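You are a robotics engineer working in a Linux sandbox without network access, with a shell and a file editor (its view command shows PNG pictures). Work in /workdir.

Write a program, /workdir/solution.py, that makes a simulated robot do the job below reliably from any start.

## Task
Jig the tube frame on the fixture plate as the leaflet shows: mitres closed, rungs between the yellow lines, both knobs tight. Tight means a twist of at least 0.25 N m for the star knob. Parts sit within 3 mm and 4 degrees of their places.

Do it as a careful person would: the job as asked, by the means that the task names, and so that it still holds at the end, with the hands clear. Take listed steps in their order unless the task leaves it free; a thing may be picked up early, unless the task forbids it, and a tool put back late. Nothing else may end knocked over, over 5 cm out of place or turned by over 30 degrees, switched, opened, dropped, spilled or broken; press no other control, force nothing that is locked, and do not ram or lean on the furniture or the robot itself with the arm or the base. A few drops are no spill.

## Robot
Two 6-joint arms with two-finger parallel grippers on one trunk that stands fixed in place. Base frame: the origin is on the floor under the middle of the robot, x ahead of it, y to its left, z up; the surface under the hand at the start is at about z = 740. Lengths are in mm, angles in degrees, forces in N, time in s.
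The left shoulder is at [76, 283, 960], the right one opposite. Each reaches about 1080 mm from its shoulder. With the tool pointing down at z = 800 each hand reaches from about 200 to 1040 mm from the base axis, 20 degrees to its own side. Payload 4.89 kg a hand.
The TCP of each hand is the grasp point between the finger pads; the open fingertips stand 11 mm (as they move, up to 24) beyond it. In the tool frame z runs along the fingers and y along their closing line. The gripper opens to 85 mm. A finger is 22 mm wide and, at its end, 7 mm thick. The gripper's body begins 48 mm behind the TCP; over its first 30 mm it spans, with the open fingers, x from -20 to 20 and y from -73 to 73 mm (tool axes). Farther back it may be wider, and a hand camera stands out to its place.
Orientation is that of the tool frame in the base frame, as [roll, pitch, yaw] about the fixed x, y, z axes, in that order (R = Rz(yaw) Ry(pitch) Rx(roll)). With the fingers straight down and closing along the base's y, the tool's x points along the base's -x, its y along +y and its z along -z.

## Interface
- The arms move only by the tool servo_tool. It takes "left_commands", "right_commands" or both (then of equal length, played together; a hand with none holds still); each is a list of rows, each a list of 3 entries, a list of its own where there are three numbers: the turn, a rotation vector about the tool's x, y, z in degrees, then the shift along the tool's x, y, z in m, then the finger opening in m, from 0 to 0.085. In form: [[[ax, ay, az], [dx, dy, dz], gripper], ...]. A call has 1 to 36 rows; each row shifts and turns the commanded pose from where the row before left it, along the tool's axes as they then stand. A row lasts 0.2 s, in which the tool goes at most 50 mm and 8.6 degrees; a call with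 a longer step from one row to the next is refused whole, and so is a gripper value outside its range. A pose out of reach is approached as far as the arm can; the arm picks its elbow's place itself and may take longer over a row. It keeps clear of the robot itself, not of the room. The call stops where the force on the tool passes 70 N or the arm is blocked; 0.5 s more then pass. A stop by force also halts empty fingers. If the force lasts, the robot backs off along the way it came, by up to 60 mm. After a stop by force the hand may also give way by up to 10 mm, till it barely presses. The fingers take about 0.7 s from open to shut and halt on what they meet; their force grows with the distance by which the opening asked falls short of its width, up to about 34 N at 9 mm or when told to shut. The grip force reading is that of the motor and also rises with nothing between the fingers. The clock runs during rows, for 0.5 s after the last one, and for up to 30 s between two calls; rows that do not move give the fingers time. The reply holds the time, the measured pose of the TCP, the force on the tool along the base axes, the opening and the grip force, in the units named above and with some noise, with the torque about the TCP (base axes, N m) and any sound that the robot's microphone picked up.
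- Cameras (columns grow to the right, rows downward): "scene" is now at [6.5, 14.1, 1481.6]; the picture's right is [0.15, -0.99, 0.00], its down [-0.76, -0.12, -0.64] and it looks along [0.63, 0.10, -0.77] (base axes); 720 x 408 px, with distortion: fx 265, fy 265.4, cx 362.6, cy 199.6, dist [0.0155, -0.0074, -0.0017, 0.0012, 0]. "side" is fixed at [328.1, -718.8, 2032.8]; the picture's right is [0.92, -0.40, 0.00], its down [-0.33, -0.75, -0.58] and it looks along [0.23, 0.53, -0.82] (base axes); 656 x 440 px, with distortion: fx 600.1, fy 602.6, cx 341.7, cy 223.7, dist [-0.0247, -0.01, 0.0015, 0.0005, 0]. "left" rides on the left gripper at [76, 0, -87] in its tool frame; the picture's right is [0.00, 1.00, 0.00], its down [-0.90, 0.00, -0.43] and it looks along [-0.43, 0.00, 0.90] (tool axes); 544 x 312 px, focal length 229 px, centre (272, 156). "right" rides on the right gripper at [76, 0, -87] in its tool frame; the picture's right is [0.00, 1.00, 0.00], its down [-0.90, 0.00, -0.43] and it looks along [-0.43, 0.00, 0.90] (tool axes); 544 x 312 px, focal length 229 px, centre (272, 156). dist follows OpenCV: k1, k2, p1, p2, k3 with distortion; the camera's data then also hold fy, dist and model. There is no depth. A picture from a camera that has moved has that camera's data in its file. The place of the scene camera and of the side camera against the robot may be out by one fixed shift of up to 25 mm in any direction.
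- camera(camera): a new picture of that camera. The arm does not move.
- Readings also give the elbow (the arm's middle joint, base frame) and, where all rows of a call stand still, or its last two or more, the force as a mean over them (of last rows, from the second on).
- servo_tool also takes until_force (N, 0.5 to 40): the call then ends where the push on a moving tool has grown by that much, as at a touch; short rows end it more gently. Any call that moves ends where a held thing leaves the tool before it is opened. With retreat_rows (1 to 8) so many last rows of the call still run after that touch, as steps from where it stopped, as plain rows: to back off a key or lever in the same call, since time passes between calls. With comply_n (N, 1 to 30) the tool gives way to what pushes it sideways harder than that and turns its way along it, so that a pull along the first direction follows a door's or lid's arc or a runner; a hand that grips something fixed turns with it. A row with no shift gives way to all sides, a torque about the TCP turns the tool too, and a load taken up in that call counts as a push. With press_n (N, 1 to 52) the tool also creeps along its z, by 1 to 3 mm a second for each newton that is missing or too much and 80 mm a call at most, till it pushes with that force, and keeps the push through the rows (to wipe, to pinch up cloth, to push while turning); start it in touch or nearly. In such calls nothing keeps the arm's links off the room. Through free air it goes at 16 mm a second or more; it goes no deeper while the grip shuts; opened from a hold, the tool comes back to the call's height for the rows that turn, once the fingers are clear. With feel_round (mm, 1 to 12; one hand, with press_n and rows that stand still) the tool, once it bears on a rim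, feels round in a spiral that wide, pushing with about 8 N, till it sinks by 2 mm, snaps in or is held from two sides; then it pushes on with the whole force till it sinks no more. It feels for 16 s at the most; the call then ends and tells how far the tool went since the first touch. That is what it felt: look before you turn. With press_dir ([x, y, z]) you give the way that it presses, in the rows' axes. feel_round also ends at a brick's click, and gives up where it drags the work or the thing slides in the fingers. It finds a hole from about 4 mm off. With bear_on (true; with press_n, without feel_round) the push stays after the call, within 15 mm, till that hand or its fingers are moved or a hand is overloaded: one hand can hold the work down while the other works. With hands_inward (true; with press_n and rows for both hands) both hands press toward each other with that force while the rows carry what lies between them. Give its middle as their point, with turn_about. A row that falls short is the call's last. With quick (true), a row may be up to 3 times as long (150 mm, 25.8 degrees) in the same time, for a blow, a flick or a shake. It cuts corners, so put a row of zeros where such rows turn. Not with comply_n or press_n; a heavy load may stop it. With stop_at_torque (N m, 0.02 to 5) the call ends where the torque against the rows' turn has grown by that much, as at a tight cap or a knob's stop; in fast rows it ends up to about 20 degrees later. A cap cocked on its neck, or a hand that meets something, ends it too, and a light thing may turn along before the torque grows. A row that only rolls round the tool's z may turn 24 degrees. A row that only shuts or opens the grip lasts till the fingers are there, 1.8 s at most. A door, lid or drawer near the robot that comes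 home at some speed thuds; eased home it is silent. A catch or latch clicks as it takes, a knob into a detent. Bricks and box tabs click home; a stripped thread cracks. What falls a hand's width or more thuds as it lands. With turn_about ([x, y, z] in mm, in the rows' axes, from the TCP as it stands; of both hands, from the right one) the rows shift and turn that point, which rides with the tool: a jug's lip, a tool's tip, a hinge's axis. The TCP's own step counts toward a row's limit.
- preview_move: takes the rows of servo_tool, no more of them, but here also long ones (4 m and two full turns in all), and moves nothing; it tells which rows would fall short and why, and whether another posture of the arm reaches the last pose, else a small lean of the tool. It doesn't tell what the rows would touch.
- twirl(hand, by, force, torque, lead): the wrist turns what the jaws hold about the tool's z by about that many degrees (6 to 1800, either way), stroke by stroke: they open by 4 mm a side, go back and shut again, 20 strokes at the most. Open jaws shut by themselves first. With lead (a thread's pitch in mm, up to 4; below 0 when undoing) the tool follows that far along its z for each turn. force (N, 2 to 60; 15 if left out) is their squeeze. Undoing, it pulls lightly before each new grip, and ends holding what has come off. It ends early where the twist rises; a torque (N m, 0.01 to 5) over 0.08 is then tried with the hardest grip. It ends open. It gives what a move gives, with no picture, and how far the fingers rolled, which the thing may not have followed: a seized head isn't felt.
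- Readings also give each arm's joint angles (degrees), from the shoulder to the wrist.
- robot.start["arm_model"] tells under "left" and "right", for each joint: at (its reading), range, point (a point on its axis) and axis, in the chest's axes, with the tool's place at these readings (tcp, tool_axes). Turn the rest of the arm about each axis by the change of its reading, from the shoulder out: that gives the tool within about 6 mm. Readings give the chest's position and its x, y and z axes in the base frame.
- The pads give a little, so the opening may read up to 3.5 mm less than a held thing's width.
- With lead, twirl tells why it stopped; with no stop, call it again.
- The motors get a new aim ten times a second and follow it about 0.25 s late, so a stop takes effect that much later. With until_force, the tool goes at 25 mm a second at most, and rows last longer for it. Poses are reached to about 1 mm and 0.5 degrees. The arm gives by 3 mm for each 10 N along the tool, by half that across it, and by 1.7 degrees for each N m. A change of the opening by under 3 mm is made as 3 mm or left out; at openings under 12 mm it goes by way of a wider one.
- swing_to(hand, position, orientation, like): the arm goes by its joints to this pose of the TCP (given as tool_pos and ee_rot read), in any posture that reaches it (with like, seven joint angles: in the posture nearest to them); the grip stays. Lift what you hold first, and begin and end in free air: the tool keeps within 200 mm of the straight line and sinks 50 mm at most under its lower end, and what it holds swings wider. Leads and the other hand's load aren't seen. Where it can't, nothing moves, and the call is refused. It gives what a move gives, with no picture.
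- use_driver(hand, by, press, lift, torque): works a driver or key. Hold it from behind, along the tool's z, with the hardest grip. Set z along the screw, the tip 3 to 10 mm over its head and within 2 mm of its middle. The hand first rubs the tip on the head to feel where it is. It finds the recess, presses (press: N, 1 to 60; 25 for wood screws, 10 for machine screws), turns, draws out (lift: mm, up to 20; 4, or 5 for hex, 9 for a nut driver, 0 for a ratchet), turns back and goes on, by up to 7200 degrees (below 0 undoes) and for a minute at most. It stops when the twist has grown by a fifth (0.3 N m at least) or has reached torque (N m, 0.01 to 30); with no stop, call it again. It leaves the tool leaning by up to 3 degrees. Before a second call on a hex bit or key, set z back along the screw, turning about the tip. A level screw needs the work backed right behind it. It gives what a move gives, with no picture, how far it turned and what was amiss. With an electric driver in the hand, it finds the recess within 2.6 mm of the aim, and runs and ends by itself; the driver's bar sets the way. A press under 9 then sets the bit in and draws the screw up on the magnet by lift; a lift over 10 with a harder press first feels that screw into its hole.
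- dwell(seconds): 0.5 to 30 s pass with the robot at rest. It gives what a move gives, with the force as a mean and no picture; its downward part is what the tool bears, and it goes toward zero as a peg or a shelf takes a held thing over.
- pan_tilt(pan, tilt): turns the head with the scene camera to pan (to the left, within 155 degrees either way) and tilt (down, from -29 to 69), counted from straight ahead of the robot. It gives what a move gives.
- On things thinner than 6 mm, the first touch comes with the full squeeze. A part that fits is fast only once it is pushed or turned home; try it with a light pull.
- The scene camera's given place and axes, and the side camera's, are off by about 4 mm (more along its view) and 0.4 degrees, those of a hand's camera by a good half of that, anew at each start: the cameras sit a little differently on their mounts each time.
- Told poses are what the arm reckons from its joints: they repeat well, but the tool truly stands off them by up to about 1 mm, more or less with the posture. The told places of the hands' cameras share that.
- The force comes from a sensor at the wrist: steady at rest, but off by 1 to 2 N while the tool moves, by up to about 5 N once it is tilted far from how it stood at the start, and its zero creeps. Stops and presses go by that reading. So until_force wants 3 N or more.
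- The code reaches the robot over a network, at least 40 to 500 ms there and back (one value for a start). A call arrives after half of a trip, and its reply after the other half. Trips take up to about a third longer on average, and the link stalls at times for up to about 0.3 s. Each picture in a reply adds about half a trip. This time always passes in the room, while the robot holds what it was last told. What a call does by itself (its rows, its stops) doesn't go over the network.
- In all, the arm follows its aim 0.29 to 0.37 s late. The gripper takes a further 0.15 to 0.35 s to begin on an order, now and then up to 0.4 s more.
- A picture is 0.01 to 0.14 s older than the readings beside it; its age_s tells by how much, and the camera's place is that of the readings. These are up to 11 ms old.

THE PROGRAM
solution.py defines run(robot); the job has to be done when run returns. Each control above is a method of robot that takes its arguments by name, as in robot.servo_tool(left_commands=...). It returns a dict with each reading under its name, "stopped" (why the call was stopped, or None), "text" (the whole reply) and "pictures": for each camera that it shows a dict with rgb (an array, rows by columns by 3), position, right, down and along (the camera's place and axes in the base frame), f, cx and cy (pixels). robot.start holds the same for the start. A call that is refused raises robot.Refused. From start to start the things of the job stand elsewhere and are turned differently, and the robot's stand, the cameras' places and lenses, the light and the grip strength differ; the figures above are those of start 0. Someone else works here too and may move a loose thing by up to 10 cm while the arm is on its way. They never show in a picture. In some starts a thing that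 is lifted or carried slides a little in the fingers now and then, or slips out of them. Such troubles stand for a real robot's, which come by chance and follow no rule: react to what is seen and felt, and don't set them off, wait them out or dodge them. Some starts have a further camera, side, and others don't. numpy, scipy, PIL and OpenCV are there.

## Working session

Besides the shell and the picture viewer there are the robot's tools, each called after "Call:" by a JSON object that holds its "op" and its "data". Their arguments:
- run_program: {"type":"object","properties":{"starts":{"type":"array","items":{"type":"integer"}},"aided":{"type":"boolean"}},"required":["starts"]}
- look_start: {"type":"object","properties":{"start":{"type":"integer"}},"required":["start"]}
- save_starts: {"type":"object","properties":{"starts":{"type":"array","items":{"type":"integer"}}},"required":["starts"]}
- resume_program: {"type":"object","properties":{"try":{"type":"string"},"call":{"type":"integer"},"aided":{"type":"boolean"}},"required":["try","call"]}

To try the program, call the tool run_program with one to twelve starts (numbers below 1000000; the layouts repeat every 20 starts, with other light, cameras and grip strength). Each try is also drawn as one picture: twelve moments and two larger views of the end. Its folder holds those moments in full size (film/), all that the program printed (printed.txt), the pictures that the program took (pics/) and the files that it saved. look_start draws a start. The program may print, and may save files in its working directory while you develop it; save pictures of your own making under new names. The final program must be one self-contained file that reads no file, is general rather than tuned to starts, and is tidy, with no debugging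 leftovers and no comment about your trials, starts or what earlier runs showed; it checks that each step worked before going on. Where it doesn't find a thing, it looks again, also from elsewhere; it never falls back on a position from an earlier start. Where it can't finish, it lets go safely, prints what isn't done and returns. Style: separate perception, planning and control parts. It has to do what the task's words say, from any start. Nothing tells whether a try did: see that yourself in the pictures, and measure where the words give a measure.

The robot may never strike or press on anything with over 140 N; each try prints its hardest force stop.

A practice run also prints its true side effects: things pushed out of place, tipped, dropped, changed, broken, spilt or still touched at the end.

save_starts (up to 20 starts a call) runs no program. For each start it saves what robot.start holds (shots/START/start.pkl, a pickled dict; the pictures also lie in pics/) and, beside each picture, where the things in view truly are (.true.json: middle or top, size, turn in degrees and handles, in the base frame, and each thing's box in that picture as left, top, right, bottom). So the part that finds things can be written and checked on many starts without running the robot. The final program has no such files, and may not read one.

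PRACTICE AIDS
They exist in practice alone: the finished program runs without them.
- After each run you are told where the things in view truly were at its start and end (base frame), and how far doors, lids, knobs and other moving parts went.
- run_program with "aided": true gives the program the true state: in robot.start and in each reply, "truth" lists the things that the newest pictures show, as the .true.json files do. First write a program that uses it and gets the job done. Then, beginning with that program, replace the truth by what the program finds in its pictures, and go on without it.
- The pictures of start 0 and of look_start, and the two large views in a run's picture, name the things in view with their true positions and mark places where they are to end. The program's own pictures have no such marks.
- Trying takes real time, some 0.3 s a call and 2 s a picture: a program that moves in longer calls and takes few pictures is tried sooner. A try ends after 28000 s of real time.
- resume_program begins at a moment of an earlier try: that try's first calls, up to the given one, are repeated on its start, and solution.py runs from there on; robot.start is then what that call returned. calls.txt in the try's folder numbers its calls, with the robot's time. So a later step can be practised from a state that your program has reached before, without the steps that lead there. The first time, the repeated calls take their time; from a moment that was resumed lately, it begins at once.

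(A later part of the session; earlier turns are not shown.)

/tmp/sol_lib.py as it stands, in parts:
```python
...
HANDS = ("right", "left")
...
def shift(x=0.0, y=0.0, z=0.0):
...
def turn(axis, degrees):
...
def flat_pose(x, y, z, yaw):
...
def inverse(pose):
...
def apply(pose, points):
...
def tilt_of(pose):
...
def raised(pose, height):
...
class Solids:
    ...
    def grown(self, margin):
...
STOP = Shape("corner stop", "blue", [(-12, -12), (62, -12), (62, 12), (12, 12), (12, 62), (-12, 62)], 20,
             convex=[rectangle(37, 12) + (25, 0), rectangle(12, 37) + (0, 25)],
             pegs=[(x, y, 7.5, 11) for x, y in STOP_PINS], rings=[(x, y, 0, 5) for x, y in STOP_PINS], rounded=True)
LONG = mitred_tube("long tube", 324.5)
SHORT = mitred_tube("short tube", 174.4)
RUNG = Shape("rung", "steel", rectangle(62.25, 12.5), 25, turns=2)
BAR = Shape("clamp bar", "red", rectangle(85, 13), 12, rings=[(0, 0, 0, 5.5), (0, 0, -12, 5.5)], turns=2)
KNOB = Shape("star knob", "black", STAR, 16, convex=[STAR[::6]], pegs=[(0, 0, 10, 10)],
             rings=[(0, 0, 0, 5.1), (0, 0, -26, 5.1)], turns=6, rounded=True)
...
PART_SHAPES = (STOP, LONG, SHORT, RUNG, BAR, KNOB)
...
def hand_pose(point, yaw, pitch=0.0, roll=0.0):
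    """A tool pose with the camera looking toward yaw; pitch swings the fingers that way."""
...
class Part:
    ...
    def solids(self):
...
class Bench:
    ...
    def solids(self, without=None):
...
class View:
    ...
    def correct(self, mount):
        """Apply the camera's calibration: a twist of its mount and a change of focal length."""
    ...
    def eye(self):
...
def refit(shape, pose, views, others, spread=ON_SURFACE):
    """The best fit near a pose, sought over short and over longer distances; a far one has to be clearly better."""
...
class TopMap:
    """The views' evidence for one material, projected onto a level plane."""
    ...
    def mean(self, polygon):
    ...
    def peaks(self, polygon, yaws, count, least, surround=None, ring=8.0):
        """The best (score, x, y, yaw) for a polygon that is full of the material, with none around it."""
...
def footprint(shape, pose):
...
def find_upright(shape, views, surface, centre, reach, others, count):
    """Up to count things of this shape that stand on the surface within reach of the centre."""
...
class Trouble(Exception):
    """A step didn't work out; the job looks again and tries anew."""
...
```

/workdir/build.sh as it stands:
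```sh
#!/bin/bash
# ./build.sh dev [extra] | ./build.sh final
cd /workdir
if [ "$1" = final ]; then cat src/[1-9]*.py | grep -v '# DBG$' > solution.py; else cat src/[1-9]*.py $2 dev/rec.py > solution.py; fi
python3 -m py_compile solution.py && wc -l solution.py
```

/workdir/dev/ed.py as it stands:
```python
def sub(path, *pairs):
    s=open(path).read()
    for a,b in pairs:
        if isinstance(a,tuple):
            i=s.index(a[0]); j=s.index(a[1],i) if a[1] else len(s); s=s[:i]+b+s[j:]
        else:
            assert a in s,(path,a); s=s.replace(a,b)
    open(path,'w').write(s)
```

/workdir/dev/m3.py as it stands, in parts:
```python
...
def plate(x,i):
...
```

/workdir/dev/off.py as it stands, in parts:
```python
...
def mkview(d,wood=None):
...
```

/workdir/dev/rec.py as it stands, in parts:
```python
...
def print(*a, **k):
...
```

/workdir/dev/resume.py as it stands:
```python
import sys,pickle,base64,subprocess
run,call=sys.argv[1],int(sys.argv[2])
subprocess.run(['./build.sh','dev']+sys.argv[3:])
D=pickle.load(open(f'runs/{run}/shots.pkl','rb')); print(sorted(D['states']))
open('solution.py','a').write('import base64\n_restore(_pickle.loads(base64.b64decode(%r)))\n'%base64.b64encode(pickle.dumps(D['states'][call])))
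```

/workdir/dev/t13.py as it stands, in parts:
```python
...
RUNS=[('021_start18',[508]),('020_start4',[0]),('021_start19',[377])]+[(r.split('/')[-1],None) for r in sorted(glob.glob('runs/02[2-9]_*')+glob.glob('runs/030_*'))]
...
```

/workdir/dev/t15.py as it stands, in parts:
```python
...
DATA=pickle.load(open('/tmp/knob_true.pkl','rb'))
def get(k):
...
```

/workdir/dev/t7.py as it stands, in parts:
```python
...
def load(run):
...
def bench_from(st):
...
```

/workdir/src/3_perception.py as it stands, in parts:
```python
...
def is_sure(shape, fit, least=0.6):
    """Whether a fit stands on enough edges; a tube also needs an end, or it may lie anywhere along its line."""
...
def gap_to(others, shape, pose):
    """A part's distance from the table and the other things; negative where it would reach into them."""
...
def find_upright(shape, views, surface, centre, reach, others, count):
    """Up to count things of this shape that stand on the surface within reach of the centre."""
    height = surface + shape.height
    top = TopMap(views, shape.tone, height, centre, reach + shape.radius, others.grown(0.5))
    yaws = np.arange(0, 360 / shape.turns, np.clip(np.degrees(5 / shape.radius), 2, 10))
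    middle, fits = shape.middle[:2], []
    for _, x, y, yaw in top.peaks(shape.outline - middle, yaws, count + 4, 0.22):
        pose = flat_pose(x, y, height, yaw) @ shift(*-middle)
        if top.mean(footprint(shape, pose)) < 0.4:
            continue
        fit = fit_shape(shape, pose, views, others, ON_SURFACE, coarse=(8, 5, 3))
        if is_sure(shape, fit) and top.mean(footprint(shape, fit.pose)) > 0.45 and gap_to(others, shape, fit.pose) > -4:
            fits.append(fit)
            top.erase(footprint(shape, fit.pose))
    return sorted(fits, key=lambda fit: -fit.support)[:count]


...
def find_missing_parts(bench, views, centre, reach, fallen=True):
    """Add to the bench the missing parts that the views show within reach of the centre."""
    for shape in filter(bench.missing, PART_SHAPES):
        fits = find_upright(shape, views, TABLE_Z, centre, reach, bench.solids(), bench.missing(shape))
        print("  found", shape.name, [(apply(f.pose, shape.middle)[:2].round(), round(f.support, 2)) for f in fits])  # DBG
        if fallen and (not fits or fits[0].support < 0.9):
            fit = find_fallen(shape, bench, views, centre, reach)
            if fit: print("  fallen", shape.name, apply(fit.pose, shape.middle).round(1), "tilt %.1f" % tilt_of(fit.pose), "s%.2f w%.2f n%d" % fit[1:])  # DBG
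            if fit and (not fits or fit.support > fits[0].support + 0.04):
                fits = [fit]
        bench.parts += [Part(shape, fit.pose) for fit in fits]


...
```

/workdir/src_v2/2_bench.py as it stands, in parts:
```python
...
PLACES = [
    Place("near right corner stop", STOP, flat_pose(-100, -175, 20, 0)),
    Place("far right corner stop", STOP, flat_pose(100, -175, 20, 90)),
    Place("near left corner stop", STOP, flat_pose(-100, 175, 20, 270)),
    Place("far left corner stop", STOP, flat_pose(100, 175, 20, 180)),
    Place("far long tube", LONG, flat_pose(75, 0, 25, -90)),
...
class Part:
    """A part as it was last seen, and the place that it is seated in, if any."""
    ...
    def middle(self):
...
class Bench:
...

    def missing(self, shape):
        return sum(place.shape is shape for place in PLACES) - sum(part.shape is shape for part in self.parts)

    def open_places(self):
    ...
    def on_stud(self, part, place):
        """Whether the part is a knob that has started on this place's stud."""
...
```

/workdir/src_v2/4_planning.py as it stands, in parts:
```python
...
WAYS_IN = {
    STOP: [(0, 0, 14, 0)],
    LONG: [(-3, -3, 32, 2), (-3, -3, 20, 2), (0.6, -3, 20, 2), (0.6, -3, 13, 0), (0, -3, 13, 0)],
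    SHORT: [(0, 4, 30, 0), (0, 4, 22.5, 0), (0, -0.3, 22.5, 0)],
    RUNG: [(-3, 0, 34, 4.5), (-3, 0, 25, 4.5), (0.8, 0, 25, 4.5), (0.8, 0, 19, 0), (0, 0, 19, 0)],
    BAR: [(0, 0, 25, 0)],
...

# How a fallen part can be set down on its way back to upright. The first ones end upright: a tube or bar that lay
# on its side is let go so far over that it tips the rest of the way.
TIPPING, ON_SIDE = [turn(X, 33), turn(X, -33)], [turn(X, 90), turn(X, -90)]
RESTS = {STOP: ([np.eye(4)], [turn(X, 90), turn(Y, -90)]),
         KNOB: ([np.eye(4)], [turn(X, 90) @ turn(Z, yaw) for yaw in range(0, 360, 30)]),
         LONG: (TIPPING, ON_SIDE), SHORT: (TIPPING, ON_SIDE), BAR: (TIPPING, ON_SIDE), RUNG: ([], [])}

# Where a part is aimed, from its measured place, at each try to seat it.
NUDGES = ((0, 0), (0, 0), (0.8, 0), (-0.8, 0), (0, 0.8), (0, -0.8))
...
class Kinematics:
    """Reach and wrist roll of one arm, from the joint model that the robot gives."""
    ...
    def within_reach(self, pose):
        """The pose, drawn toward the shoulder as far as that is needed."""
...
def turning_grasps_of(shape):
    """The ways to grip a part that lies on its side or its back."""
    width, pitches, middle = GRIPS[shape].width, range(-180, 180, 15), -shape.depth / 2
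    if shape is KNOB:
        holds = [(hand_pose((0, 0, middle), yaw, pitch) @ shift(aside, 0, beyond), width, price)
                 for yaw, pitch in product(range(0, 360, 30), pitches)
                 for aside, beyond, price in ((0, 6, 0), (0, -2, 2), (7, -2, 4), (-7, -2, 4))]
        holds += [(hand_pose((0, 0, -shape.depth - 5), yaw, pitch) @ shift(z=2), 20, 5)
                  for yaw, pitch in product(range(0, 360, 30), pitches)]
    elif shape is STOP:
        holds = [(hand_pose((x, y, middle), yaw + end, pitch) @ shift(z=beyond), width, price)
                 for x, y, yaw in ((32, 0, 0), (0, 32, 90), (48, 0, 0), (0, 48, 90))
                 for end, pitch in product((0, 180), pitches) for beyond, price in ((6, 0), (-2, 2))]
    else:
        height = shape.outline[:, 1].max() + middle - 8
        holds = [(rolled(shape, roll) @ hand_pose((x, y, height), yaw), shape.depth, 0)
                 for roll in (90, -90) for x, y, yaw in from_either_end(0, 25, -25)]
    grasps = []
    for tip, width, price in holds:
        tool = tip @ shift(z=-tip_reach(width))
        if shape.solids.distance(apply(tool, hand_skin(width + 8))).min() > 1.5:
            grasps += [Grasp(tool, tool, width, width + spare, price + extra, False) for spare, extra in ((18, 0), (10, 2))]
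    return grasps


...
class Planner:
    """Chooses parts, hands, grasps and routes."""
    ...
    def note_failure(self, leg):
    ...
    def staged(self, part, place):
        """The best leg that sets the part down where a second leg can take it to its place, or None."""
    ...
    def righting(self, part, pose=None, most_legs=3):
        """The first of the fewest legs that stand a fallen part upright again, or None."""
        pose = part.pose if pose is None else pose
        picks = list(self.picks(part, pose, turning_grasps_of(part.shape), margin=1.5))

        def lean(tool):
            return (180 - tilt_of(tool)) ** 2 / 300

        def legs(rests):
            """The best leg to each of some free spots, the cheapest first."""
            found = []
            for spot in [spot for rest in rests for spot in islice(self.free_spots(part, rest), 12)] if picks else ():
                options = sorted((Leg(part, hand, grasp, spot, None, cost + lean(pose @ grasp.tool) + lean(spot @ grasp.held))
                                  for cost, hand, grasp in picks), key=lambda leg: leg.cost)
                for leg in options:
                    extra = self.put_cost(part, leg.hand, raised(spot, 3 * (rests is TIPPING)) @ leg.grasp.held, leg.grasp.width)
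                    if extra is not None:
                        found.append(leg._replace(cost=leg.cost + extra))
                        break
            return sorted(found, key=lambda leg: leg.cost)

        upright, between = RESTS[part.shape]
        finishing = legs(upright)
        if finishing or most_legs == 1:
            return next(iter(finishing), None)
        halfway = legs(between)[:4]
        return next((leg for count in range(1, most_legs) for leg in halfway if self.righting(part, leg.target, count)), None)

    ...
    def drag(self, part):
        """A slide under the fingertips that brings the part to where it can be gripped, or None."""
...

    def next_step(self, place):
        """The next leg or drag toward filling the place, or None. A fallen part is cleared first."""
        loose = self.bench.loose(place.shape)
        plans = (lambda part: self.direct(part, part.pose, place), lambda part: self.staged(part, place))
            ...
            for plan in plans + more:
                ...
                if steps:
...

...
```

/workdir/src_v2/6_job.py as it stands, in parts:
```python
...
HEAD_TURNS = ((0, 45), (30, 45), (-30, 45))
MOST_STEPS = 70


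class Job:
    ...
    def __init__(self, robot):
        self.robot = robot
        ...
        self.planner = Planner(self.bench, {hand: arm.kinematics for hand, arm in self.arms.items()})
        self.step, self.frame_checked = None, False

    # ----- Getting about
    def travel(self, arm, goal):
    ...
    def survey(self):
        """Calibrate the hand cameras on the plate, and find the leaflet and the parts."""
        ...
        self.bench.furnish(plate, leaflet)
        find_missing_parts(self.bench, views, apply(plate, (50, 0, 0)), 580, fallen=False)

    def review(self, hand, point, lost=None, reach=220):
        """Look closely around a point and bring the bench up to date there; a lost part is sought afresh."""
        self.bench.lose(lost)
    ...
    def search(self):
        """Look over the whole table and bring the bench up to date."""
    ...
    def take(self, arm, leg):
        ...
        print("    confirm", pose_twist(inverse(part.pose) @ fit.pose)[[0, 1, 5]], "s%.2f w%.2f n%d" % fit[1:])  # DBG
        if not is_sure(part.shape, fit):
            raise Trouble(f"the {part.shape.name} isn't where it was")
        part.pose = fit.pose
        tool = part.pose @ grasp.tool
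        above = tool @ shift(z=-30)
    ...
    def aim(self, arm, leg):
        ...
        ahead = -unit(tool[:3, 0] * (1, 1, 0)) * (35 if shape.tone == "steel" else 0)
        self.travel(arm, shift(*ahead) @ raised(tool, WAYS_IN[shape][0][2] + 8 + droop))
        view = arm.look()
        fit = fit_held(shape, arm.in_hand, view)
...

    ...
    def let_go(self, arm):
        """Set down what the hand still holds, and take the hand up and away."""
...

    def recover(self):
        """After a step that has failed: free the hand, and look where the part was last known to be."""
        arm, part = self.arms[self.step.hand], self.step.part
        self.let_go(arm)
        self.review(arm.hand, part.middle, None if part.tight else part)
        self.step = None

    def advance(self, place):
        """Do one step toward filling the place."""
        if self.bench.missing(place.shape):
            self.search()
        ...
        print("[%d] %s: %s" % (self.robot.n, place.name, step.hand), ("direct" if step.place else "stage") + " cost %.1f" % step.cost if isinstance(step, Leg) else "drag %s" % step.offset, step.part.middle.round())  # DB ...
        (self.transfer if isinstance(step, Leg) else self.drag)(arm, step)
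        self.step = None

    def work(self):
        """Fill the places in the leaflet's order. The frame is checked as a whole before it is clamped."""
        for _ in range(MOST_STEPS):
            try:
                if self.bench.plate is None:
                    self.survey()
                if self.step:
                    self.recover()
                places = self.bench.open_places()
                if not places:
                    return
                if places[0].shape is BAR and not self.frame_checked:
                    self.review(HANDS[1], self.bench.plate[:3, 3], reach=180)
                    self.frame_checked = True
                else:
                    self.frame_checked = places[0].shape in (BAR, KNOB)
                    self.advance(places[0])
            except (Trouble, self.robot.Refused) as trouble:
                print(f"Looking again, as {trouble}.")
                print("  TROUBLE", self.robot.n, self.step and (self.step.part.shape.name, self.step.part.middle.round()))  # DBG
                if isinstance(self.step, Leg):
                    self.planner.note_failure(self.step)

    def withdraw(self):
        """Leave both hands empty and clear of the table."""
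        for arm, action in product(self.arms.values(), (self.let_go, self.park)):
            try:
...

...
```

```bash
cd /workdir && sed -n 1,50p runs/021_start0/log.txt | cut -c1-190; grep -h "found star" runs/01[345]_*/log.txt runs/021_*/log.txt | awk '!s[$0]++' | cut -c1-150 | head -40
```

```text
right [ 0.61 -2.41  3.72 -0.06 -0.07 -0.16 -0.06] [675.44  50.19 761.39]
left [ 0.93 -1.29  1.   -0.13  0.12  0.06  0.03] [674.93  50.23 761.74]
  found corner stop [(array([ 804., -384.]), 0.89), (array([ 697., -221.]), 0.87), (array([ 675., -358.]), 0.85), (array([ 460., -153.]), 0.85)]
  found long tube [(array([731., 360.]), 0.99), (array([618., 286.]), 0.92)]
  found short tube [(array([569., 422.]), 1.0), (array([642., 518.]), 1.0)]
  found rung [(array([806., 421.]), 0.96), (array([881., 484.]), 0.93)]
  found clamp bar [(array([859., 147.]), 0.99), (array([845., -55.]), 0.94)]
  found star knob [(array([ 797., -268.]), 0.98)]
[42] near right corner stop: left direct cost 0.0 [ 460. -153.  755.]
    confirm [-0.65  0.61  0.2 ] s1.00 w1.00 n174
    closed w24.0 [0.2 0.1 0.1] [-0.03  0.06  0.01] [ 0.37 -0.1  -0.16 -0.   -0.1   0.08]
    held0 [-0.35  0.09  0.67  0.16 -0.33  0.02] s0.94 w1.00 n149
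  DROP corner stop [ 530. -124.  794.]
Looking again, as the corner stop has been dropped on purpose.
  TROUBLE 50 ('corner stop', array([ 530., -124.,  794.]))
     check corner stop [ 697. -221.  755.] [-0.02  0.78 -0.   -0.    0.   -0.22] s0.79 w1.00 n500
  found corner stop [(array([ 536., -136.]), 0.98)]
  found star knob []
  fallen star knob [ 783.1 -169.2  752.4] tilt 2.2 s0.96 w1.00 n218
       true corner stop [536.0, -136.0, 756.0] 163.0 0
       true corner stop [697.0, -221.0, 756.0] -77.0 0
[60] near right corner stop: right direct cost 0.0 [ 675. -358.  755.]
    confirm [-0.12  0.24  0.14] s1.00 w1.00 n174
    closed w24.0 [-0.2  0.5  0.5] [-0.07 -0.06  0.01] [ 0.26 -0.27 -0.15  0.1  -0.3  -0.05]
    held0 [-0.85 -0.07  0.67  0.22  0.11  0.07] s0.96 w1.00 n149
    held1 [-0.13  0.08  0.5  -0.01 -0.31  0.11] s0.93 w1.00 n149 w24.0 [-0.2 -1.  -1.4] [ 0.1  -0.06  0.01]
    plate [ 0.01  0.27 -0.06  0.01 -0.03  0.07] s0.97 w0.96 n289
    settle by [0.28 0.05 0.75] [0.11 0.08 0.04]
    settle [0.18 0.05 0.25] [0.1  0.18 0.04]
    stop gap 0.2 [ 0.62 -0.25  0.21 -0.11 -0.08 -0.04] [-0.3 -0.5 -1.2] [ 0.04 -0.07 -0.01]
    seated [ 0.43 -0.36  0.11] s1.00 w1.00 n174
[75] far right corner stop: right direct cost 0.1 [ 804. -384.  756.]
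    confirm [-0.   -0.42  0.28] s0.94 w1.00 n174
    closed w24.0 [-0.8  0.4  0.6] [-0.06 -0.1   0.  ] [ 0.38  0.07 -0.65 -0.1  -0.1   0.16]
    held0 [-0.27  0.9   1.11  0.23 -0.68 -0.24] s0.80 w1.00 n147
  DROP corner stop [ 785. -291.  807.]
Looking again, as the corner stop has been dropped on purpose.
  TROUBLE 83 ('corner stop', array([ 785., -291.,  807.]))
     check corner stop [ 696. -221.  755.] [-0.29 -0.81  0.01 -0.    0.    0.21] s0.82 w1.00 n565
     check corner stop [ 600. -100.  766.] [-0.28  1.11 -0.    0.   -0.   -0.58] s0.72 w1.00 n102
     check clamp bar [845. -55. 746.] [ 0.07  0.14 -0.01  0.    0.    0.01] s0.99 w1.00 n372
     check star knob [ 797. -268.  753.] [-0.91  3.37  0.   -0.   -0.   17.23] s0.25 w0.52 n196
     check star knob [ 783. -169.  752.] [-0.26 -0.43 -0.01  0.05  0.03 -1.5 ] s0.91 w1.00 n188
  found corner stop [(array([ 783., -268.]), 0.95)]
  found star knob [(array([ 799., -250.]), 0.81)]
  fallen star knob [ 799.7 -250.1  752.9] tilt 1.9 s0.87 w1.00 n181
       true corner stop [783.0, -269.0, 756.0] 178.0 0
       true corner stop [697.0, -221.0, 756.0] -77.0 0
[93] far right corner stop: left direct cost 0.8 [ 536. -136.  755.]
    confirm [ 0.01  0.18 -0.03] s1.00 w1.00 n174
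  found star knob [(array([ 910., -225.]), 0.91), (array([ 853., -336.]), 0.89)]
  found star knob [(array([ 872., -201.]), 0.9), (array([ 972., -338.]), 0.86)]
  found star knob [(array([ 840., -473.]), 0.89)]
  found star knob [(array([ 715., -327.]), 0.86)]
  found star knob []
  found star knob [(array([ 808., -382.]), 0.91), (array([ 828., -462.]), 0.89)]
  found star knob [(array([ 866., -209.]), 0.96), (array([ 974., -341.]), 0.87)]
  found star knob [(array([ 885., -247.]), 0.93), (array([ 827., -506.]), 0.86)]
  found star knob [(array([ 826., -506.]), 0.91)]
  found star knob [(array([ 965., -288.]), 0.97), (array([ 882., -187.]), 0.89)]
  found star knob [(array([ 748., -277.]), 0.95), (array([ 823., -308.]), 0.94)]
  found star knob [(array([ 853., -336.]), 0.94), (array([ 910., -225.]), 0.87)]
  found star knob [(array([ 840., -473.]), 0.97)]
  found star knob [(array([1017., -411.]), 1.0), (array([ 745., -395.]), 0.98)]
  found star knob [(array([ 761., -287.]), 0.94), (array([ 747., -402.]), 0.91)]
  found star knob [(array([ 777., -306.]), 0.98), (array([ 746., -202.]), 0.88)]
  found star knob [(array([1050., -267.]), 0.93), (array([ 951., -267.]), 0.93)]
  found star knob [(array([ 802., -266.]), 0.98), (array([ 867., -369.]), 0.93)]
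  found star knob [(array([ 840., -473.]), 0.98)]
  found star knob [(array([ 805., -415.]), 1.0), (array([ 714., -328.]), 0.94)]
  found star knob [(array([ 800., -408.]), 1.0)]
  found star knob [(array([459.,   0.]), 1.0)]
  found star knob [(array([ 721., -174.]), 0.64)]
  found star knob [(array([719., -23.]), 0.8)]
  found star knob [(array([ 797., -268.]), 0.98)]
  found star knob [(array([ 799., -250.]), 0.81)]
  found star knob [(array([ 851., -221.]), 0.99), (array([ 963., -217.]), 0.92)]
  found star knob [(array([ 836., -281.]), 0.99), (array([ 841., -365.]), 0.93)]
  found star knob [(array([ 842., -290.]), 0.93), (array([ 922., -390.]), 0.92)]
```

```bash
cd /workdir && cat > dev/t18.py <<'E'
# survey: knob evidence at the true places
from t7 import *
for run in sys.argv[1:]:
    D=load(run); n0=min(D['states']); st=D['states'][n0]; b=bench_from(st); b.parts=[p for p in b.parts if p.shape is not KNOB]
    V=[]
    for d in D['shots']:
        if d['call']<=n0 and d['camera'] in HANDS:
            v=mkview(d,d['wood']); v.correct(st['mounts'][d['camera']]); V.append(v)
    T={tuple(t['centre']) for d in D['shots'] if d['call']<=n0 for t in d['truth'] or [] if t['name']=='star knob'}
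    c=apply(b.plate,(50,0,0)); others=b.solids()
    top=TopMap(V,'black',766,c,600,others.grown(.5)); pk=top.peaks(KNOB.outline,np.arange(0,60,10),12,0.1)
    fits=find_upright(KNOB,V,740,c,580,others,2)
    out=[]
    for t in T:
        pose=flat_pose(t[0],t[1],766,0); r=[(i,round(p[0],2)) for i,p in enumerate(pk) if np.hypot(p[1]-t[0],p[2]-t[1])<10]
        f=refit(KNOB,pose,V,others)
        out.append((t[:2],r,'mean %.2f'%top.mean(footprint(KNOB,pose)),'s%.2f'%f.support,any(np.hypot(*(g.pose[:2,3]-t[:2]))<3 for g in fits)))
    print(run,out,'other peaks',[round(p[0],2) for p in pk if all(np.hypot(p[1]-t[0],p[2]-t[1])>10 for t in T)][:4],flush=True)
E
(python3 dev/t18.py 021_start0 021_start1 021_start18 021_start19 014_start10 014_start11 > /tmp/a.txt 2>&1 &  sleep 2; python3 dev/t18.py 014_start15 014_start4 015_start12 015_start13 015_start14 015_start16 015_start17 015_start4 > /tmp/b.txt 2>&1; wait); cat /tmp/a.txt /tmp/b.txt
```

```text
021_start0 [((783.0, -170.0), [(6, 0.38)], 'mean 0.65', 's0.93', False), ((796.0, -268.0), [(0, 0.62)], 'mean 0.81', 's0.99', True)] other peaks [0.53, 0.47, 0.43, 0.43]
021_start1 [((964.0, -216.0), [(0, 0.74)], 'mean 0.86', 's0.92', True), ((852.0, -220.0), [(1, 0.62)], 'mean 0.88', 's0.99', True)] other peaks [0.57, 0.52, 0.5, 0.47]
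021_start18 [((840.0, -365.0), [(0, 0.73)], 'mean 0.89', 's0.96', True), ((835.0, -281.0), [(1, 0.7)], 'mean 0.88', 's0.98', True)] other peaks [0.52, 0.46, 0.45, 0.45]
021_start19 [((923.0, -389.0), [(0, 0.76)], 'mean 0.88', 's0.91', True), ((843.0, -290.0), [(1, 0.62)], 'mean 0.86', 's0.93', True)] other peaks [0.54, 0.54, 0.48, 0.47]
014_start10 [((964.0, -288.0), [(0, 0.77)], 'mean 0.92', 's0.97', True), ((881.0, -187.0), [(1, 0.68)], 'mean 0.89', 's0.89', True)] other peaks [0.59, 0.48, 0.46, 0.36]
014_start11 [((749.0, -276.0), [(2, 0.56)], 'mean 0.87', 's0.97', True), ((824.0, -307.0), [(0, 0.72)], 'mean 0.89', 's0.94', True)] other peaks [0.56, 0.51, 0.48, 0.48]
014_start15 [((855.0, -336.0), [(0, 0.67)], 'mean 0.85', 's0.93', True), ((912.0, -224.0), [(1, 0.64)], 'mean 0.84', 's0.90', True)] other peaks [0.55, 0.52, 0.48, 0.45]
014_start4 [((715.0, -327.0), [(9, 0.35)], 'mean 0.73', 's0.91', False), ((841.0, -472.0), [(0, 0.72)], 'mean 0.89', 's0.97', True)] other peaks [0.58, 0.48, 0.42, 0.42]
015_start12 [((745.0, -394.0), [(1, 0.58)], 'mean 0.79', 's0.99', True), ((1017.0, -410.0), [(0, 0.72)], 'mean 0.91', 's0.99', True)] other peaks [0.56, 0.51, 0.49, 0.43]
015_start13 [((748.0, -402.0), [(0, 0.65)], 'mean 0.85', 's0.90', True), ((762.0, -287.0), [(1, 0.56)], 'mean 0.82', 's0.95', True)] other peaks [0.45, 0.44, 0.43, 0.39]
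015_start14 [((746.0, -203.0), [(1, 0.55)], 'mean 0.83', 's0.89', True), ((777.0, -308.0), [(0, 0.69)], 'mean 0.82', 's0.98', True)] other peaks [0.53, 0.52, 0.46, 0.43]
015_start16 [((951.0, -268.0), [(0, 0.74)], 'mean 0.90', 's0.87', True), ((1051.0, -268.0), [(1, 0.62)], 'mean 0.91', 's0.92', True)] other peaks [0.58, 0.57, 0.51, 0.46]
015_start17 [((801.0, -266.0), [(1, 0.64)], 'mean 0.83', 's0.98', True), ((865.0, -368.0), [(0, 0.77)], 'mean 0.89', 's0.92', True)] other peaks [0.55, 0.53, 0.51, 0.48]
015_start4 [((715.0, -327.0), [(6, 0.36)], 'mean 0.74', 's0.89', False), ((841.0, -472.0), [(0, 0.72)], 'mean 0.89', 's0.97', True)] other peaks [0.58, 0.46, 0.4, 0.38]
```

```bash
cd /workdir && python3 - <<'E'
import sys; sys.path.insert(0,'dev')
from ed import sub
sub('src/3_perception.py',
('yaws, count + 4, 0.22)','yaws, count + 12, 0.22)'),
('''        if is_sure(shape, fit) and top.mean(footprint(shape, fit.pose)) > 0.45 and gap_to(others, shape, fit.pose) > -4:''',
'''        covered = top.mean(footprint(shape, fit.pose)) > 0.45
        if covered and is_sure(shape, fit, 0.7) and gap_to(others, shape, fit.pose) > -4:'''),
('''            if fit and (not fits or fit.support > fits[0].support + 0.04):''','''            if fit and (not fits or fit.support > fits[0].support + 0.04 and tilt_of(fit.pose) > 5):'''))
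sub('src/2_bench.py',
('''    def missing(self, shape):''','''    def strays(self):
        """The loose parts that lie on or across the plate, apart from a knob that has started on a stud."""
        studs = [place for place in PLACES if place.shape is KNOB]
        return [part for part in self.parts if part.place is None
                and (np.abs(apply(inverse(self.plate) @ part.pose, part.shape.skin))[:, :2] < (122, 197)).all(1).any()
                and not any(self.on_stud(part, place) for place in studs)]

    def missing(self, shape):'''))
sub('src/4_planning.py',
(('''    def next_step(self, place):''','''        loose = self.bench.loose'''),'''    def clearing(self, part):
        """A step that takes a stray part off the plate, or None."""
        place = next(place for place in self.bench.open_places() if place.shape is part.shape)
        return self.staged(part, place) or self.righting(part) or self.drag(part)

    def next_step(self, place):
        """The next leg or drag toward filling the place, or None. Fallen parts are cleared first."""
        for part in self.bench.strays():
            if part.shape is not place.shape and (step := self.clearing(part)):
                return step
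'''))
sub('src/6_job.py',
('''MOST_STEPS = 70
''','''MOST_STEPS = 80
MOST_FAILURES_IN_A_ROW = 10
'''),
('''        self.step, self.frame_checked = None, False
''','''        self.step, self.failures, self.frame_checked = None, 0, False
'''),
('''580, fallen=False)
''','''580, fallen=False)
        if any(map(self.bench.missing, PART_SHAPES)):
            self.search()
'''),
('''        if not is_sure(part.shape, fit):
            raise Trouble(f"the {part.shape.name} isn't where it was")
        part.pose = fit.pose
''','''        if is_sure(part.shape, fit):
            part.pose = fit.pose
        elif part.on_table or fit.support < 0.45:
            raise Trouble(f"the {part.shape.name} isn't where it was")
'''),
('''        self.travel(arm, shift(*ahead) @ raised(tool, WAYS_IN[shape][0][2] + 8 + droop))
''','''        self.travel(arm, arm.kinematics.within_reach(shift(*ahead) @ raised(tool, WAYS_IN[shape][0][2] + 8 + droop)))
'''),
(('''    def recover(self):''','''    def advance('''),'''    def recover(self):
        """After a step that has failed: free the hand, and look where the part was last known to be."""
        arm, part = self.arms[self.step.hand], self.step.part
        self.let_go(arm)
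        self.review(arm.hand, part.middle, None if part.tight else part)
        if self.failures % 4 == 0:
            self.search()
        self.step, self.frame_checked = None, False

'''),
('''        (self.transfer if isinstance(step, Leg) else self.drag)(arm, step)
        self.step = None
''','''        (self.transfer if isinstance(step, Leg) else self.drag)(arm, step)
        self.step = None
        if place not in self.bench.open_places():
            self.failures = 0
'''.replace('place not in self.bench.open_places()','step.part.place')),
(('''    def work(self):''','''    def withdraw('''),'''    def work(self):
        """Fill the places in the leaflet's order. The frame is checked as a whole before it is clamped, and after."""
        for _ in range(MOST_STEPS):
            try:
                if self.bench.plate is None:
                    self.survey()
                if self.step:
                    self.recover()
                places = self.bench.open_places()
                frame_is_laid = all(place.shape in (BAR, KNOB) for place in places)
                if frame_is_laid and not self.frame_checked:
                    self.review(HANDS[1], self.bench.plate[:3, 3], reach=180)
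                    self.frame_checked = True
                elif not places or self.failures >= MOST_FAILURES_IN_A_ROW:
                    return
                else:
                    self.frame_checked = frame_is_laid and len(places) > 1
                    self.advance(places[0])
            except (Trouble, self.robot.Refused) as trouble:
                print(f"Looking again, as {trouble}.")
                print("  TROUBLE", self.robot.n, self.step and (self.step.part.shape.name, self.step.part.middle.round()))  # DBG
                self.failures += 1
                if isinstance(self.step, Leg):
                    self.planner.note_failure(self.step)

'''))
E
cat > dev/t19.py <<'E'
# plan for the knob samples
from t15 import *
from t13 import RUNS
start=load('021_start18')['start']
for k in [int(a) for a in sys.argv[1:]] or sorted(DATA):
    b,V,c,tt,res=get(k)
    pose=min(res,key=lambda p:np.linalg.norm(p[:2,3]-c[:2])); b.parts=[p for p in b.parts if p.shape is not KNOB or p.place]+[Part(KNOB,pose)]
    P=Planner(b,{h:Kinematics(start,h) for h in HANDS}); out=[]; t=time.time()
    for j in range(6):
        place=b.open_places()[0]; s=P.next_step(place)
        if s is None: out.append('NONE'); break
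        if isinstance(s,Drag): out.append('drag %s'%s.offset.round()); s.part.pose=shift(*s.offset)@s.part.pose; continue
        out.append('%s %s t%d/%d>t%d/%d c%.0f'%(s.part.shape.name[:4],s.hand[0],tilt_of(s.part.pose),180-tilt_of(s.part.pose@s.grasp.tool),tilt_of(s.target),180-tilt_of(s.target@s.grasp.held),s.cost))
        if s.place and s.part.shape is KNOB: break
        s.part.pose=s.target; s.part.place=s.place
    print(k,apply(inverse(b.plate)@pose,KNOB.middle).round(),out,'%.0fs'%(time.time()-t),flush=True)
E
(python3 dev/t19.py 0 1 2 3 4 5 6 7 8 9 10 > /tmp/a.txt 2>&1 &  sleep 2; python3 dev/t19.py 11 12 13 14 15 16 17 18 19 20 > /tmp/b.txt 2>&1; wait); cat /tmp/a.txt /tmp/b.txt
```

```text
0 [ 79. -66.  45.] ['star l t89/59>t0/32 c7', 'star l t0/0>t0/0 c0'] 1s
1 [ 23. 127.  33.] ['star l t142/8>t90/45 c9', 'star r t90/58>t0/32 c7', 'star l t0/0>t0/0 c0'] 3s
2 [  45. -174.   36.] ['star r t43/43>t0/0 c0'] 0s
3 [-44. -21.  19.] ['star l t88/34>t90/0 c8', 'star l t90/45>t0/45 c14', 'star l t0/0>t0/0 c0'] 2s
4 [-51.  71.  34.] ['star l t20/14>t0/7 c5', 'star l t0/0>t0/0 c0'] 3s
5 [ 43. -25.  19.] ['star r t90/31>t90/0 c5', 'rung l t0/9>t0/7 c9', 'rung l t0/8>t0/7 c3', 'rung l t0/0>t0/0 c0', 'rung l t0/0>t0/0 c0', 'star l t90/45>t0/45 c14'] 6s
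6 [ 42. -26.  19.] ['star r t89/14>t90/0 c3', 'rung l t0/9>t0/7 c9', 'rung l t0/8>t0/7 c3', 'rung l t0/0>t0/0 c0', 'rung l t0/0>t0/0 c0', 'star l t90/50>t0/40 c16'] 7s
7 [-12.  17.  13.] ['drag [ 26. -30.   0.]', 'drag [-26.  30.   0.]', 'drag [ 26. -30.   0.]', 'drag [-26.  30.   0.]', 'drag [ 26. -30.   0.]', 'drag [-26.  30.   0.]'] 14s
8 [ -51. -132.   40.] ['star r t48/19>t0/32 c7', 'star l t0/0>t0/0 c0'] 3s
9 [ 7. 16. 13.] ['star l t1/1>t0/0 c0'] 0s
10 [-210.  -41.   -9.] ['star r t179/44>t90/45 c15', 'star r t90/58>t0/32 c6', 'star r t0/0>t0/0 c0'] 3s
11 [  3. -16.  16.] ['star l t44/27>t0/16 c11', 'star r t0/0>t0/0 c0'] 3s
12 [188. 133.  -9.] ['star l t177/44>t90/45 c17', 'star l t90/58>t0/32 c7', 'star r t0/0>t0/0 c0'] 3s
13 [ 41. -20.  22.] ['star l t114/30>t90/14 c6', 'star l t90/45>t0/45 c14', 'star r t0/0>t0/0 c0'] 2s
14 [41. 96. 50.] ['star l t1/1>t0/0 c0'] 0s
15 [ 0. 21. 19.] ['star l t98/10>t90/15 c3', 'star r t90/58>t0/32 c7', 'star r t0/0>t0/0 c0'] 3s
16 [ 1. 21. 18.] ['star l t97/11>t90/14 c3', 'star r t90/58>t0/32 c7', 'star r t0/0>t0/0 c0'] 3s
17 [-28. -18.  13.] ['star l t1/8>t0/7 c8', 'star r t0/0>t0/0 c0'] 4s
18 [-28. -19.  13.] ['star r t3/9>t0/7 c8', 'rung l t0/8>t0/7 c3', 'rung l t0/0>t0/0 c0', 'star r t0/0>t0/0 c0'] 5s
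19 [33. -4. 19.] ['NONE'] 3s
20 [-12. -71.  23.] ['star l t121/20>t90/14 c6', 'rung r t0/0>t0/0 c0', 'star r t90/58>t0/32 c7', 'star r t0/0>t0/0 c0'] 3s
```

```bash
cd /workdir && python3 - <<'E'
import sys; sys.path.insert(0,'dev')
from ed import sub
sub('src/4_planning.py',
(('''# How a fallen part can be set down''','''# Where a part is aimed'''),'''# How a fallen part can be set down on its way back to upright. The first ones end upright: a tube or bar that lay
# on its side is let go so far over that it tips the rest of the way.
UPRIGHT, TIPPING, ON_SIDE, ON_BACK = [np.eye(4)], [turn(X, 33), turn(X, -33)], [turn(X, 90), turn(X, -90)], [turn(X, 180)]
RESTS = {STOP: (UPRIGHT, [turn(X, 90), turn(Y, -90)], ON_BACK),
         KNOB: (UPRIGHT, [turn(X, 90) @ turn(Z, yaw) for yaw in range(0, 360, 30)], ON_BACK),
         LONG: (TIPPING, ON_SIDE), SHORT: (TIPPING, ON_SIDE), BAR: (TIPPING, ON_SIDE), RUNG: ([],)}

'''),
('''                  for yaw, pitch in product(range(0, 360, 30), pitches)]
    elif shape is STOP:''','''                  for yaw, pitch in product(range(0, 360, 30), pitches)]
        holds += [(hand_pose(shape.middle, yaw, 90) @ turn(Z, end) @ shift(z=4), shape.height, 6)
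                  for yaw, end in product(range(0, 360, 15), (90, -90))]
    elif shape is STOP:'''),
('''        upright, between = RESTS[part.shape]''','''        upright, *between = RESTS[part.shape]'''),
('''        halfway = legs(between)[:4]
''','''        halfway = [leg for rests in between for leg in legs(rests)[:3]]
'''))
E
(python3 dev/t19.py 1 7 10 > /tmp/a.txt 2>&1 &  sleep 2; python3 dev/t19.py 3 12 19 20 > /tmp/b.txt 2>&1; wait); cat /tmp/a.txt /tmp/b.txt
```

```text
1 [ 23. 127.  33.] ['star l t142/8>t90/45 c9', 'star r t90/58>t0/32 c7', 'star l t0/0>t0/0 c0'] 4s
7 [-12.  17.  13.] ['star l t179/0>t180/0 c0', 'star l t180/45>t90/44 c16', 'star l t90/58>t0/32 c6', 'star l t0/0>t0/0 c0'] 9s
10 [-210.  -41.   -9.] ['star r t179/44>t90/45 c15', 'star r t90/58>t0/32 c6', 'star r t0/0>t0/0 c0'] 3s
3 [-44. -21.  19.] ['star l t88/34>t90/0 c8', 'star l t90/45>t0/45 c14', 'star l t0/0>t0/0 c0'] 2s
12 [188. 133.  -9.] ['star l t177/44>t90/45 c17', 'star l t90/58>t0/32 c7', 'star r t0/0>t0/0 c0'] 3s
19 [33. -4. 19.] ['star r t90/1>t90/0 c8', 'star r t90/58>t0/32 c7', 'star r t0/0>t0/0 c0'] 3s
20 [-12. -71.  23.] ['star l t121/20>t90/14 c6', 'rung r t0/0>t0/0 c0', 'star r t90/58>t0/32 c7', 'star r t0/0>t0/0 c0'] 3s
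```

```bash
cd /workdir && head -3 runs/024_start0/calls.txt; tail -2 runs/024_start0/calls.txt; python3 dev/resume.py 024_start0 28
```

```text
1 4.5 s servo_tool
2 8.4 s servo_tool
3 8.7 s camera
413 954.8 s servo_tool
414 955.1 s camera
1957 solution.py
[10, 28]
```

Call:
{"op": "resume_program", "data": {"try": "024_start0", "call": 406, "aided": true}}

```text
start 0: the program ran to its end; ended at 2630 s after 451 calls; force stops 0; side effects: none; picture: runs/031_start0/film.png
truly, at the start (base frame, mm): corner stop middle [460.0, -152.0, 756.0], turned 140.0 degrees; corner stop middle [803.0, -384.0, 756.0], turned 123.0 degrees; corner stop middle [674.0, -358.0, 756.0], turned -150.0 degrees; corner stop middle [697.0, -221.0, 756.0], turned -77.0 degrees; long mitred tube middle [618.0, 286.0, 752.0], turned 3.0 degrees; short mitred tube middle [569.0, 422.0, 752.0], turned 3.0 degrees; square-cut rung middle [807.0, 421.0, 752.0], turned 9.0 degrees; red clamp bar middle [859.0, 147.0, 746.0], turned -94.0 degrees; long mitred tube middle [731.0, 359.0, 752.0], turned -4.0 degrees; short mitred tube middle [643.0, 518.0, 752.0], turned -14.0 degrees; square-cut rung middle [881.0, 484.0, 752.0], turned -13.0 degrees; red clamp bar middle [845.0, -55.0, 746.0], turned -90.0 degrees; star knob middle [783.0, -170.0, 753.0], turned -22.0 degrees; star knob middle [796.0, -268.0, 753.0], turned 60.0 degrees
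truly, at the end (base frame, mm): corner stop middle [750.0, -100.0, 766.0], turned -90.0 degrees; corner stop middle [750.0, 200.0, 766.0], turned 0.0 degrees; corner stop middle [600.0, -100.0, 766.0], turned -180.0 degrees; corner stop middle [600.0, 200.0, 766.0], turned 90.0 degrees; long mitred tube middle [599.0, 50.0, 774.0], turned -90.0 degrees; short mitred tube middle [675.0, -99.0, 774.0], turned 0.0 degrees; square-cut rung middle [675.0, 101.0, 774.0], turned 0.0 degrees; red clamp bar middle [675.0, -49.0, 793.0], turned 0.0 degrees; long mitred tube middle [751.0, 50.0, 774.0], turned 90.0 degrees; short mitred tube middle [675.0, 199.0, 774.0], turned 180.0 degrees; square-cut rung middle [674.0, -1.0, 774.0], turned 0.0 degrees; red clamp bar middle [676.0, 150.0, 793.0], turned -180.0 degrees; star knob middle [675.0, 150.0, 812.0], turned -96.0 degrees; star knob middle [675.0, -50.0, 812.0], turned -159.0 degrees
```

```bash
cd /workdir && python3 dev/resume.py 030_start13 29 >/dev/null
```

```text
(no output)
```

Call:
{"op": "resume_program", "data": {"try": "030_start13", "call": 281, "aided": true}}

```text
start 13: the program ran to its end; ended at 1815 s after 333 calls; force stops 0; side effects: none; picture: runs/032_start13/film.png
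truly, at the start (base frame, mm): corner stop middle [526.0, -317.0, 756.0], turned 67.0 degrees; corner stop middle [597.0, -468.0, 756.0], turned -108.0 degrees; corner stop middle [669.0, -279.0, 756.0], turned -105.0 degrees; corner stop middle [924.0, -365.0, 756.0], turned 43.0 degrees; long mitred tube middle [732.0, 251.0, 752.0], turned 0.0 degrees; short mitred tube middle [579.0, 362.0, 752.0], turned 1.0 degrees; square-cut rung middle [758.0, 351.0, 752.0], turned -10.0 degrees; red clamp bar middle [873.0, 84.0, 746.0], turned -97.0 degrees; long mitred tube middle [748.0, 297.0, 752.0], turned 0.0 degrees; short mitred tube middle [619.0, 412.0, 752.0], turned 1.0 degrees; square-cut rung middle [919.0, 421.0, 752.0], turned -34.0 degrees; red clamp bar middle [877.0, -163.0, 746.0], turned 96.0 degrees; star knob middle [762.0, -287.0, 753.0], turned -99.0 degrees; star knob middle [748.0, -402.0, 753.0], turned 155.0 degrees
truly, at the end (base frame, mm): corner stop middle [600.0, 150.0, 766.0], turned 90.0 degrees; corner stop middle [750.0, -150.0, 766.0], turned -90.0 degrees; corner stop middle [600.0, -150.0, 766.0], turned -180.0 degrees; corner stop middle [750.0, 150.0, 766.0], turned 0.0 degrees; long mitred tube middle [751.0, 1.0, 774.0], turned 90.0 degrees; short mitred tube middle [674.0, 149.0, 774.0], turned 180.0 degrees; square-cut rung middle [675.0, -50.0, 774.0], turned 180.0 degrees; red clamp bar middle [675.0, 99.0, 793.0], turned 0.0 degrees; long mitred tube middle [599.0, 0.0, 774.0], turned -90.0 degrees; short mitred tube middle [675.0, -148.0, 774.0], turned 0.0 degrees; square-cut rung middle [675.0, 50.0, 774.0], turned -180.0 degrees; red clamp bar middle [676.0, -101.0, 793.0], turned 0.0 degrees; star knob middle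 [675.0, -100.0, 812.0], turned -39.0 degrees; star knob middle [675.0, 100.0, 812.0], turned 26.0 degrees
```

```bash
cd /workdir && python3 dev/resume.py 029_start13 29 >/dev/null
```

```text
(no output)
```

Call:
{"op": "resume_program", "data": {"try": "029_start13", "call": 281, "aided": true}}

```text
start 13: the program ran to its end; ended at 1491 s after 233 calls; force stops 0; side effects: none; picture: runs/033_start13/film.png
truly, at the start (base frame, mm): corner stop middle [526.0, -317.0, 756.0], turned 67.0 degrees; corner stop middle [597.0, -468.0, 756.0], turned -108.0 degrees; corner stop middle [669.0, -279.0, 756.0], turned -105.0 degrees; corner stop middle [924.0, -365.0, 756.0], turned 43.0 degrees; long mitred tube middle [732.0, 251.0, 752.0], turned 0.0 degrees; short mitred tube middle [579.0, 362.0, 752.0], turned 1.0 degrees; square-cut rung middle [758.0, 351.0, 752.0], turned -10.0 degrees; red clamp bar middle [873.0, 84.0, 746.0], turned -97.0 degrees; long mitred tube middle [748.0, 297.0, 752.0], turned 0.0 degrees; short mitred tube middle [619.0, 412.0, 752.0], turned 1.0 degrees; square-cut rung middle [919.0, 421.0, 752.0], turned -34.0 degrees; red clamp bar middle [877.0, -163.0, 746.0], turned 96.0 degrees; star knob middle [762.0, -287.0, 753.0], turned -99.0 degrees; star knob middle [748.0, -402.0, 753.0], turned 155.0 degrees
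truly, at the end (base frame, mm): corner stop middle [600.0, 150.0, 766.0], turned 90.0 degrees; corner stop middle [750.0, -150.0, 766.0], turned -90.0 degrees; corner stop middle [600.0, -150.0, 766.0], turned -180.0 degrees; corner stop middle [750.0, 150.0, 766.0], turned 0.0 degrees; long mitred tube middle [751.0, 0.0, 774.0], turned 90.0 degrees; short mitred tube middle [674.0, 149.0, 774.0], turned 180.0 degrees; square-cut rung middle [675.0, -49.0, 774.0], turned 0.0 degrees; red clamp bar middle [675.0, 99.0, 793.0], turned 0.0 degrees; long mitred tube middle [599.0, 0.0, 774.0], turned -90.0 degrees; short mitred tube middle [675.0, -148.0, 774.0], turned 0.0 degrees; square-cut rung middle [675.0, 51.0, 774.0], turned 180.0 degrees; red clamp bar middle [676.0, -100.0, 793.0], turned 0.0 degrees; star knob middle [675.0, -100.0, 812.0], turned 148.0 degrees; star knob middle [675.0, 100.0, 812.0], turned -162.0 degrees
```

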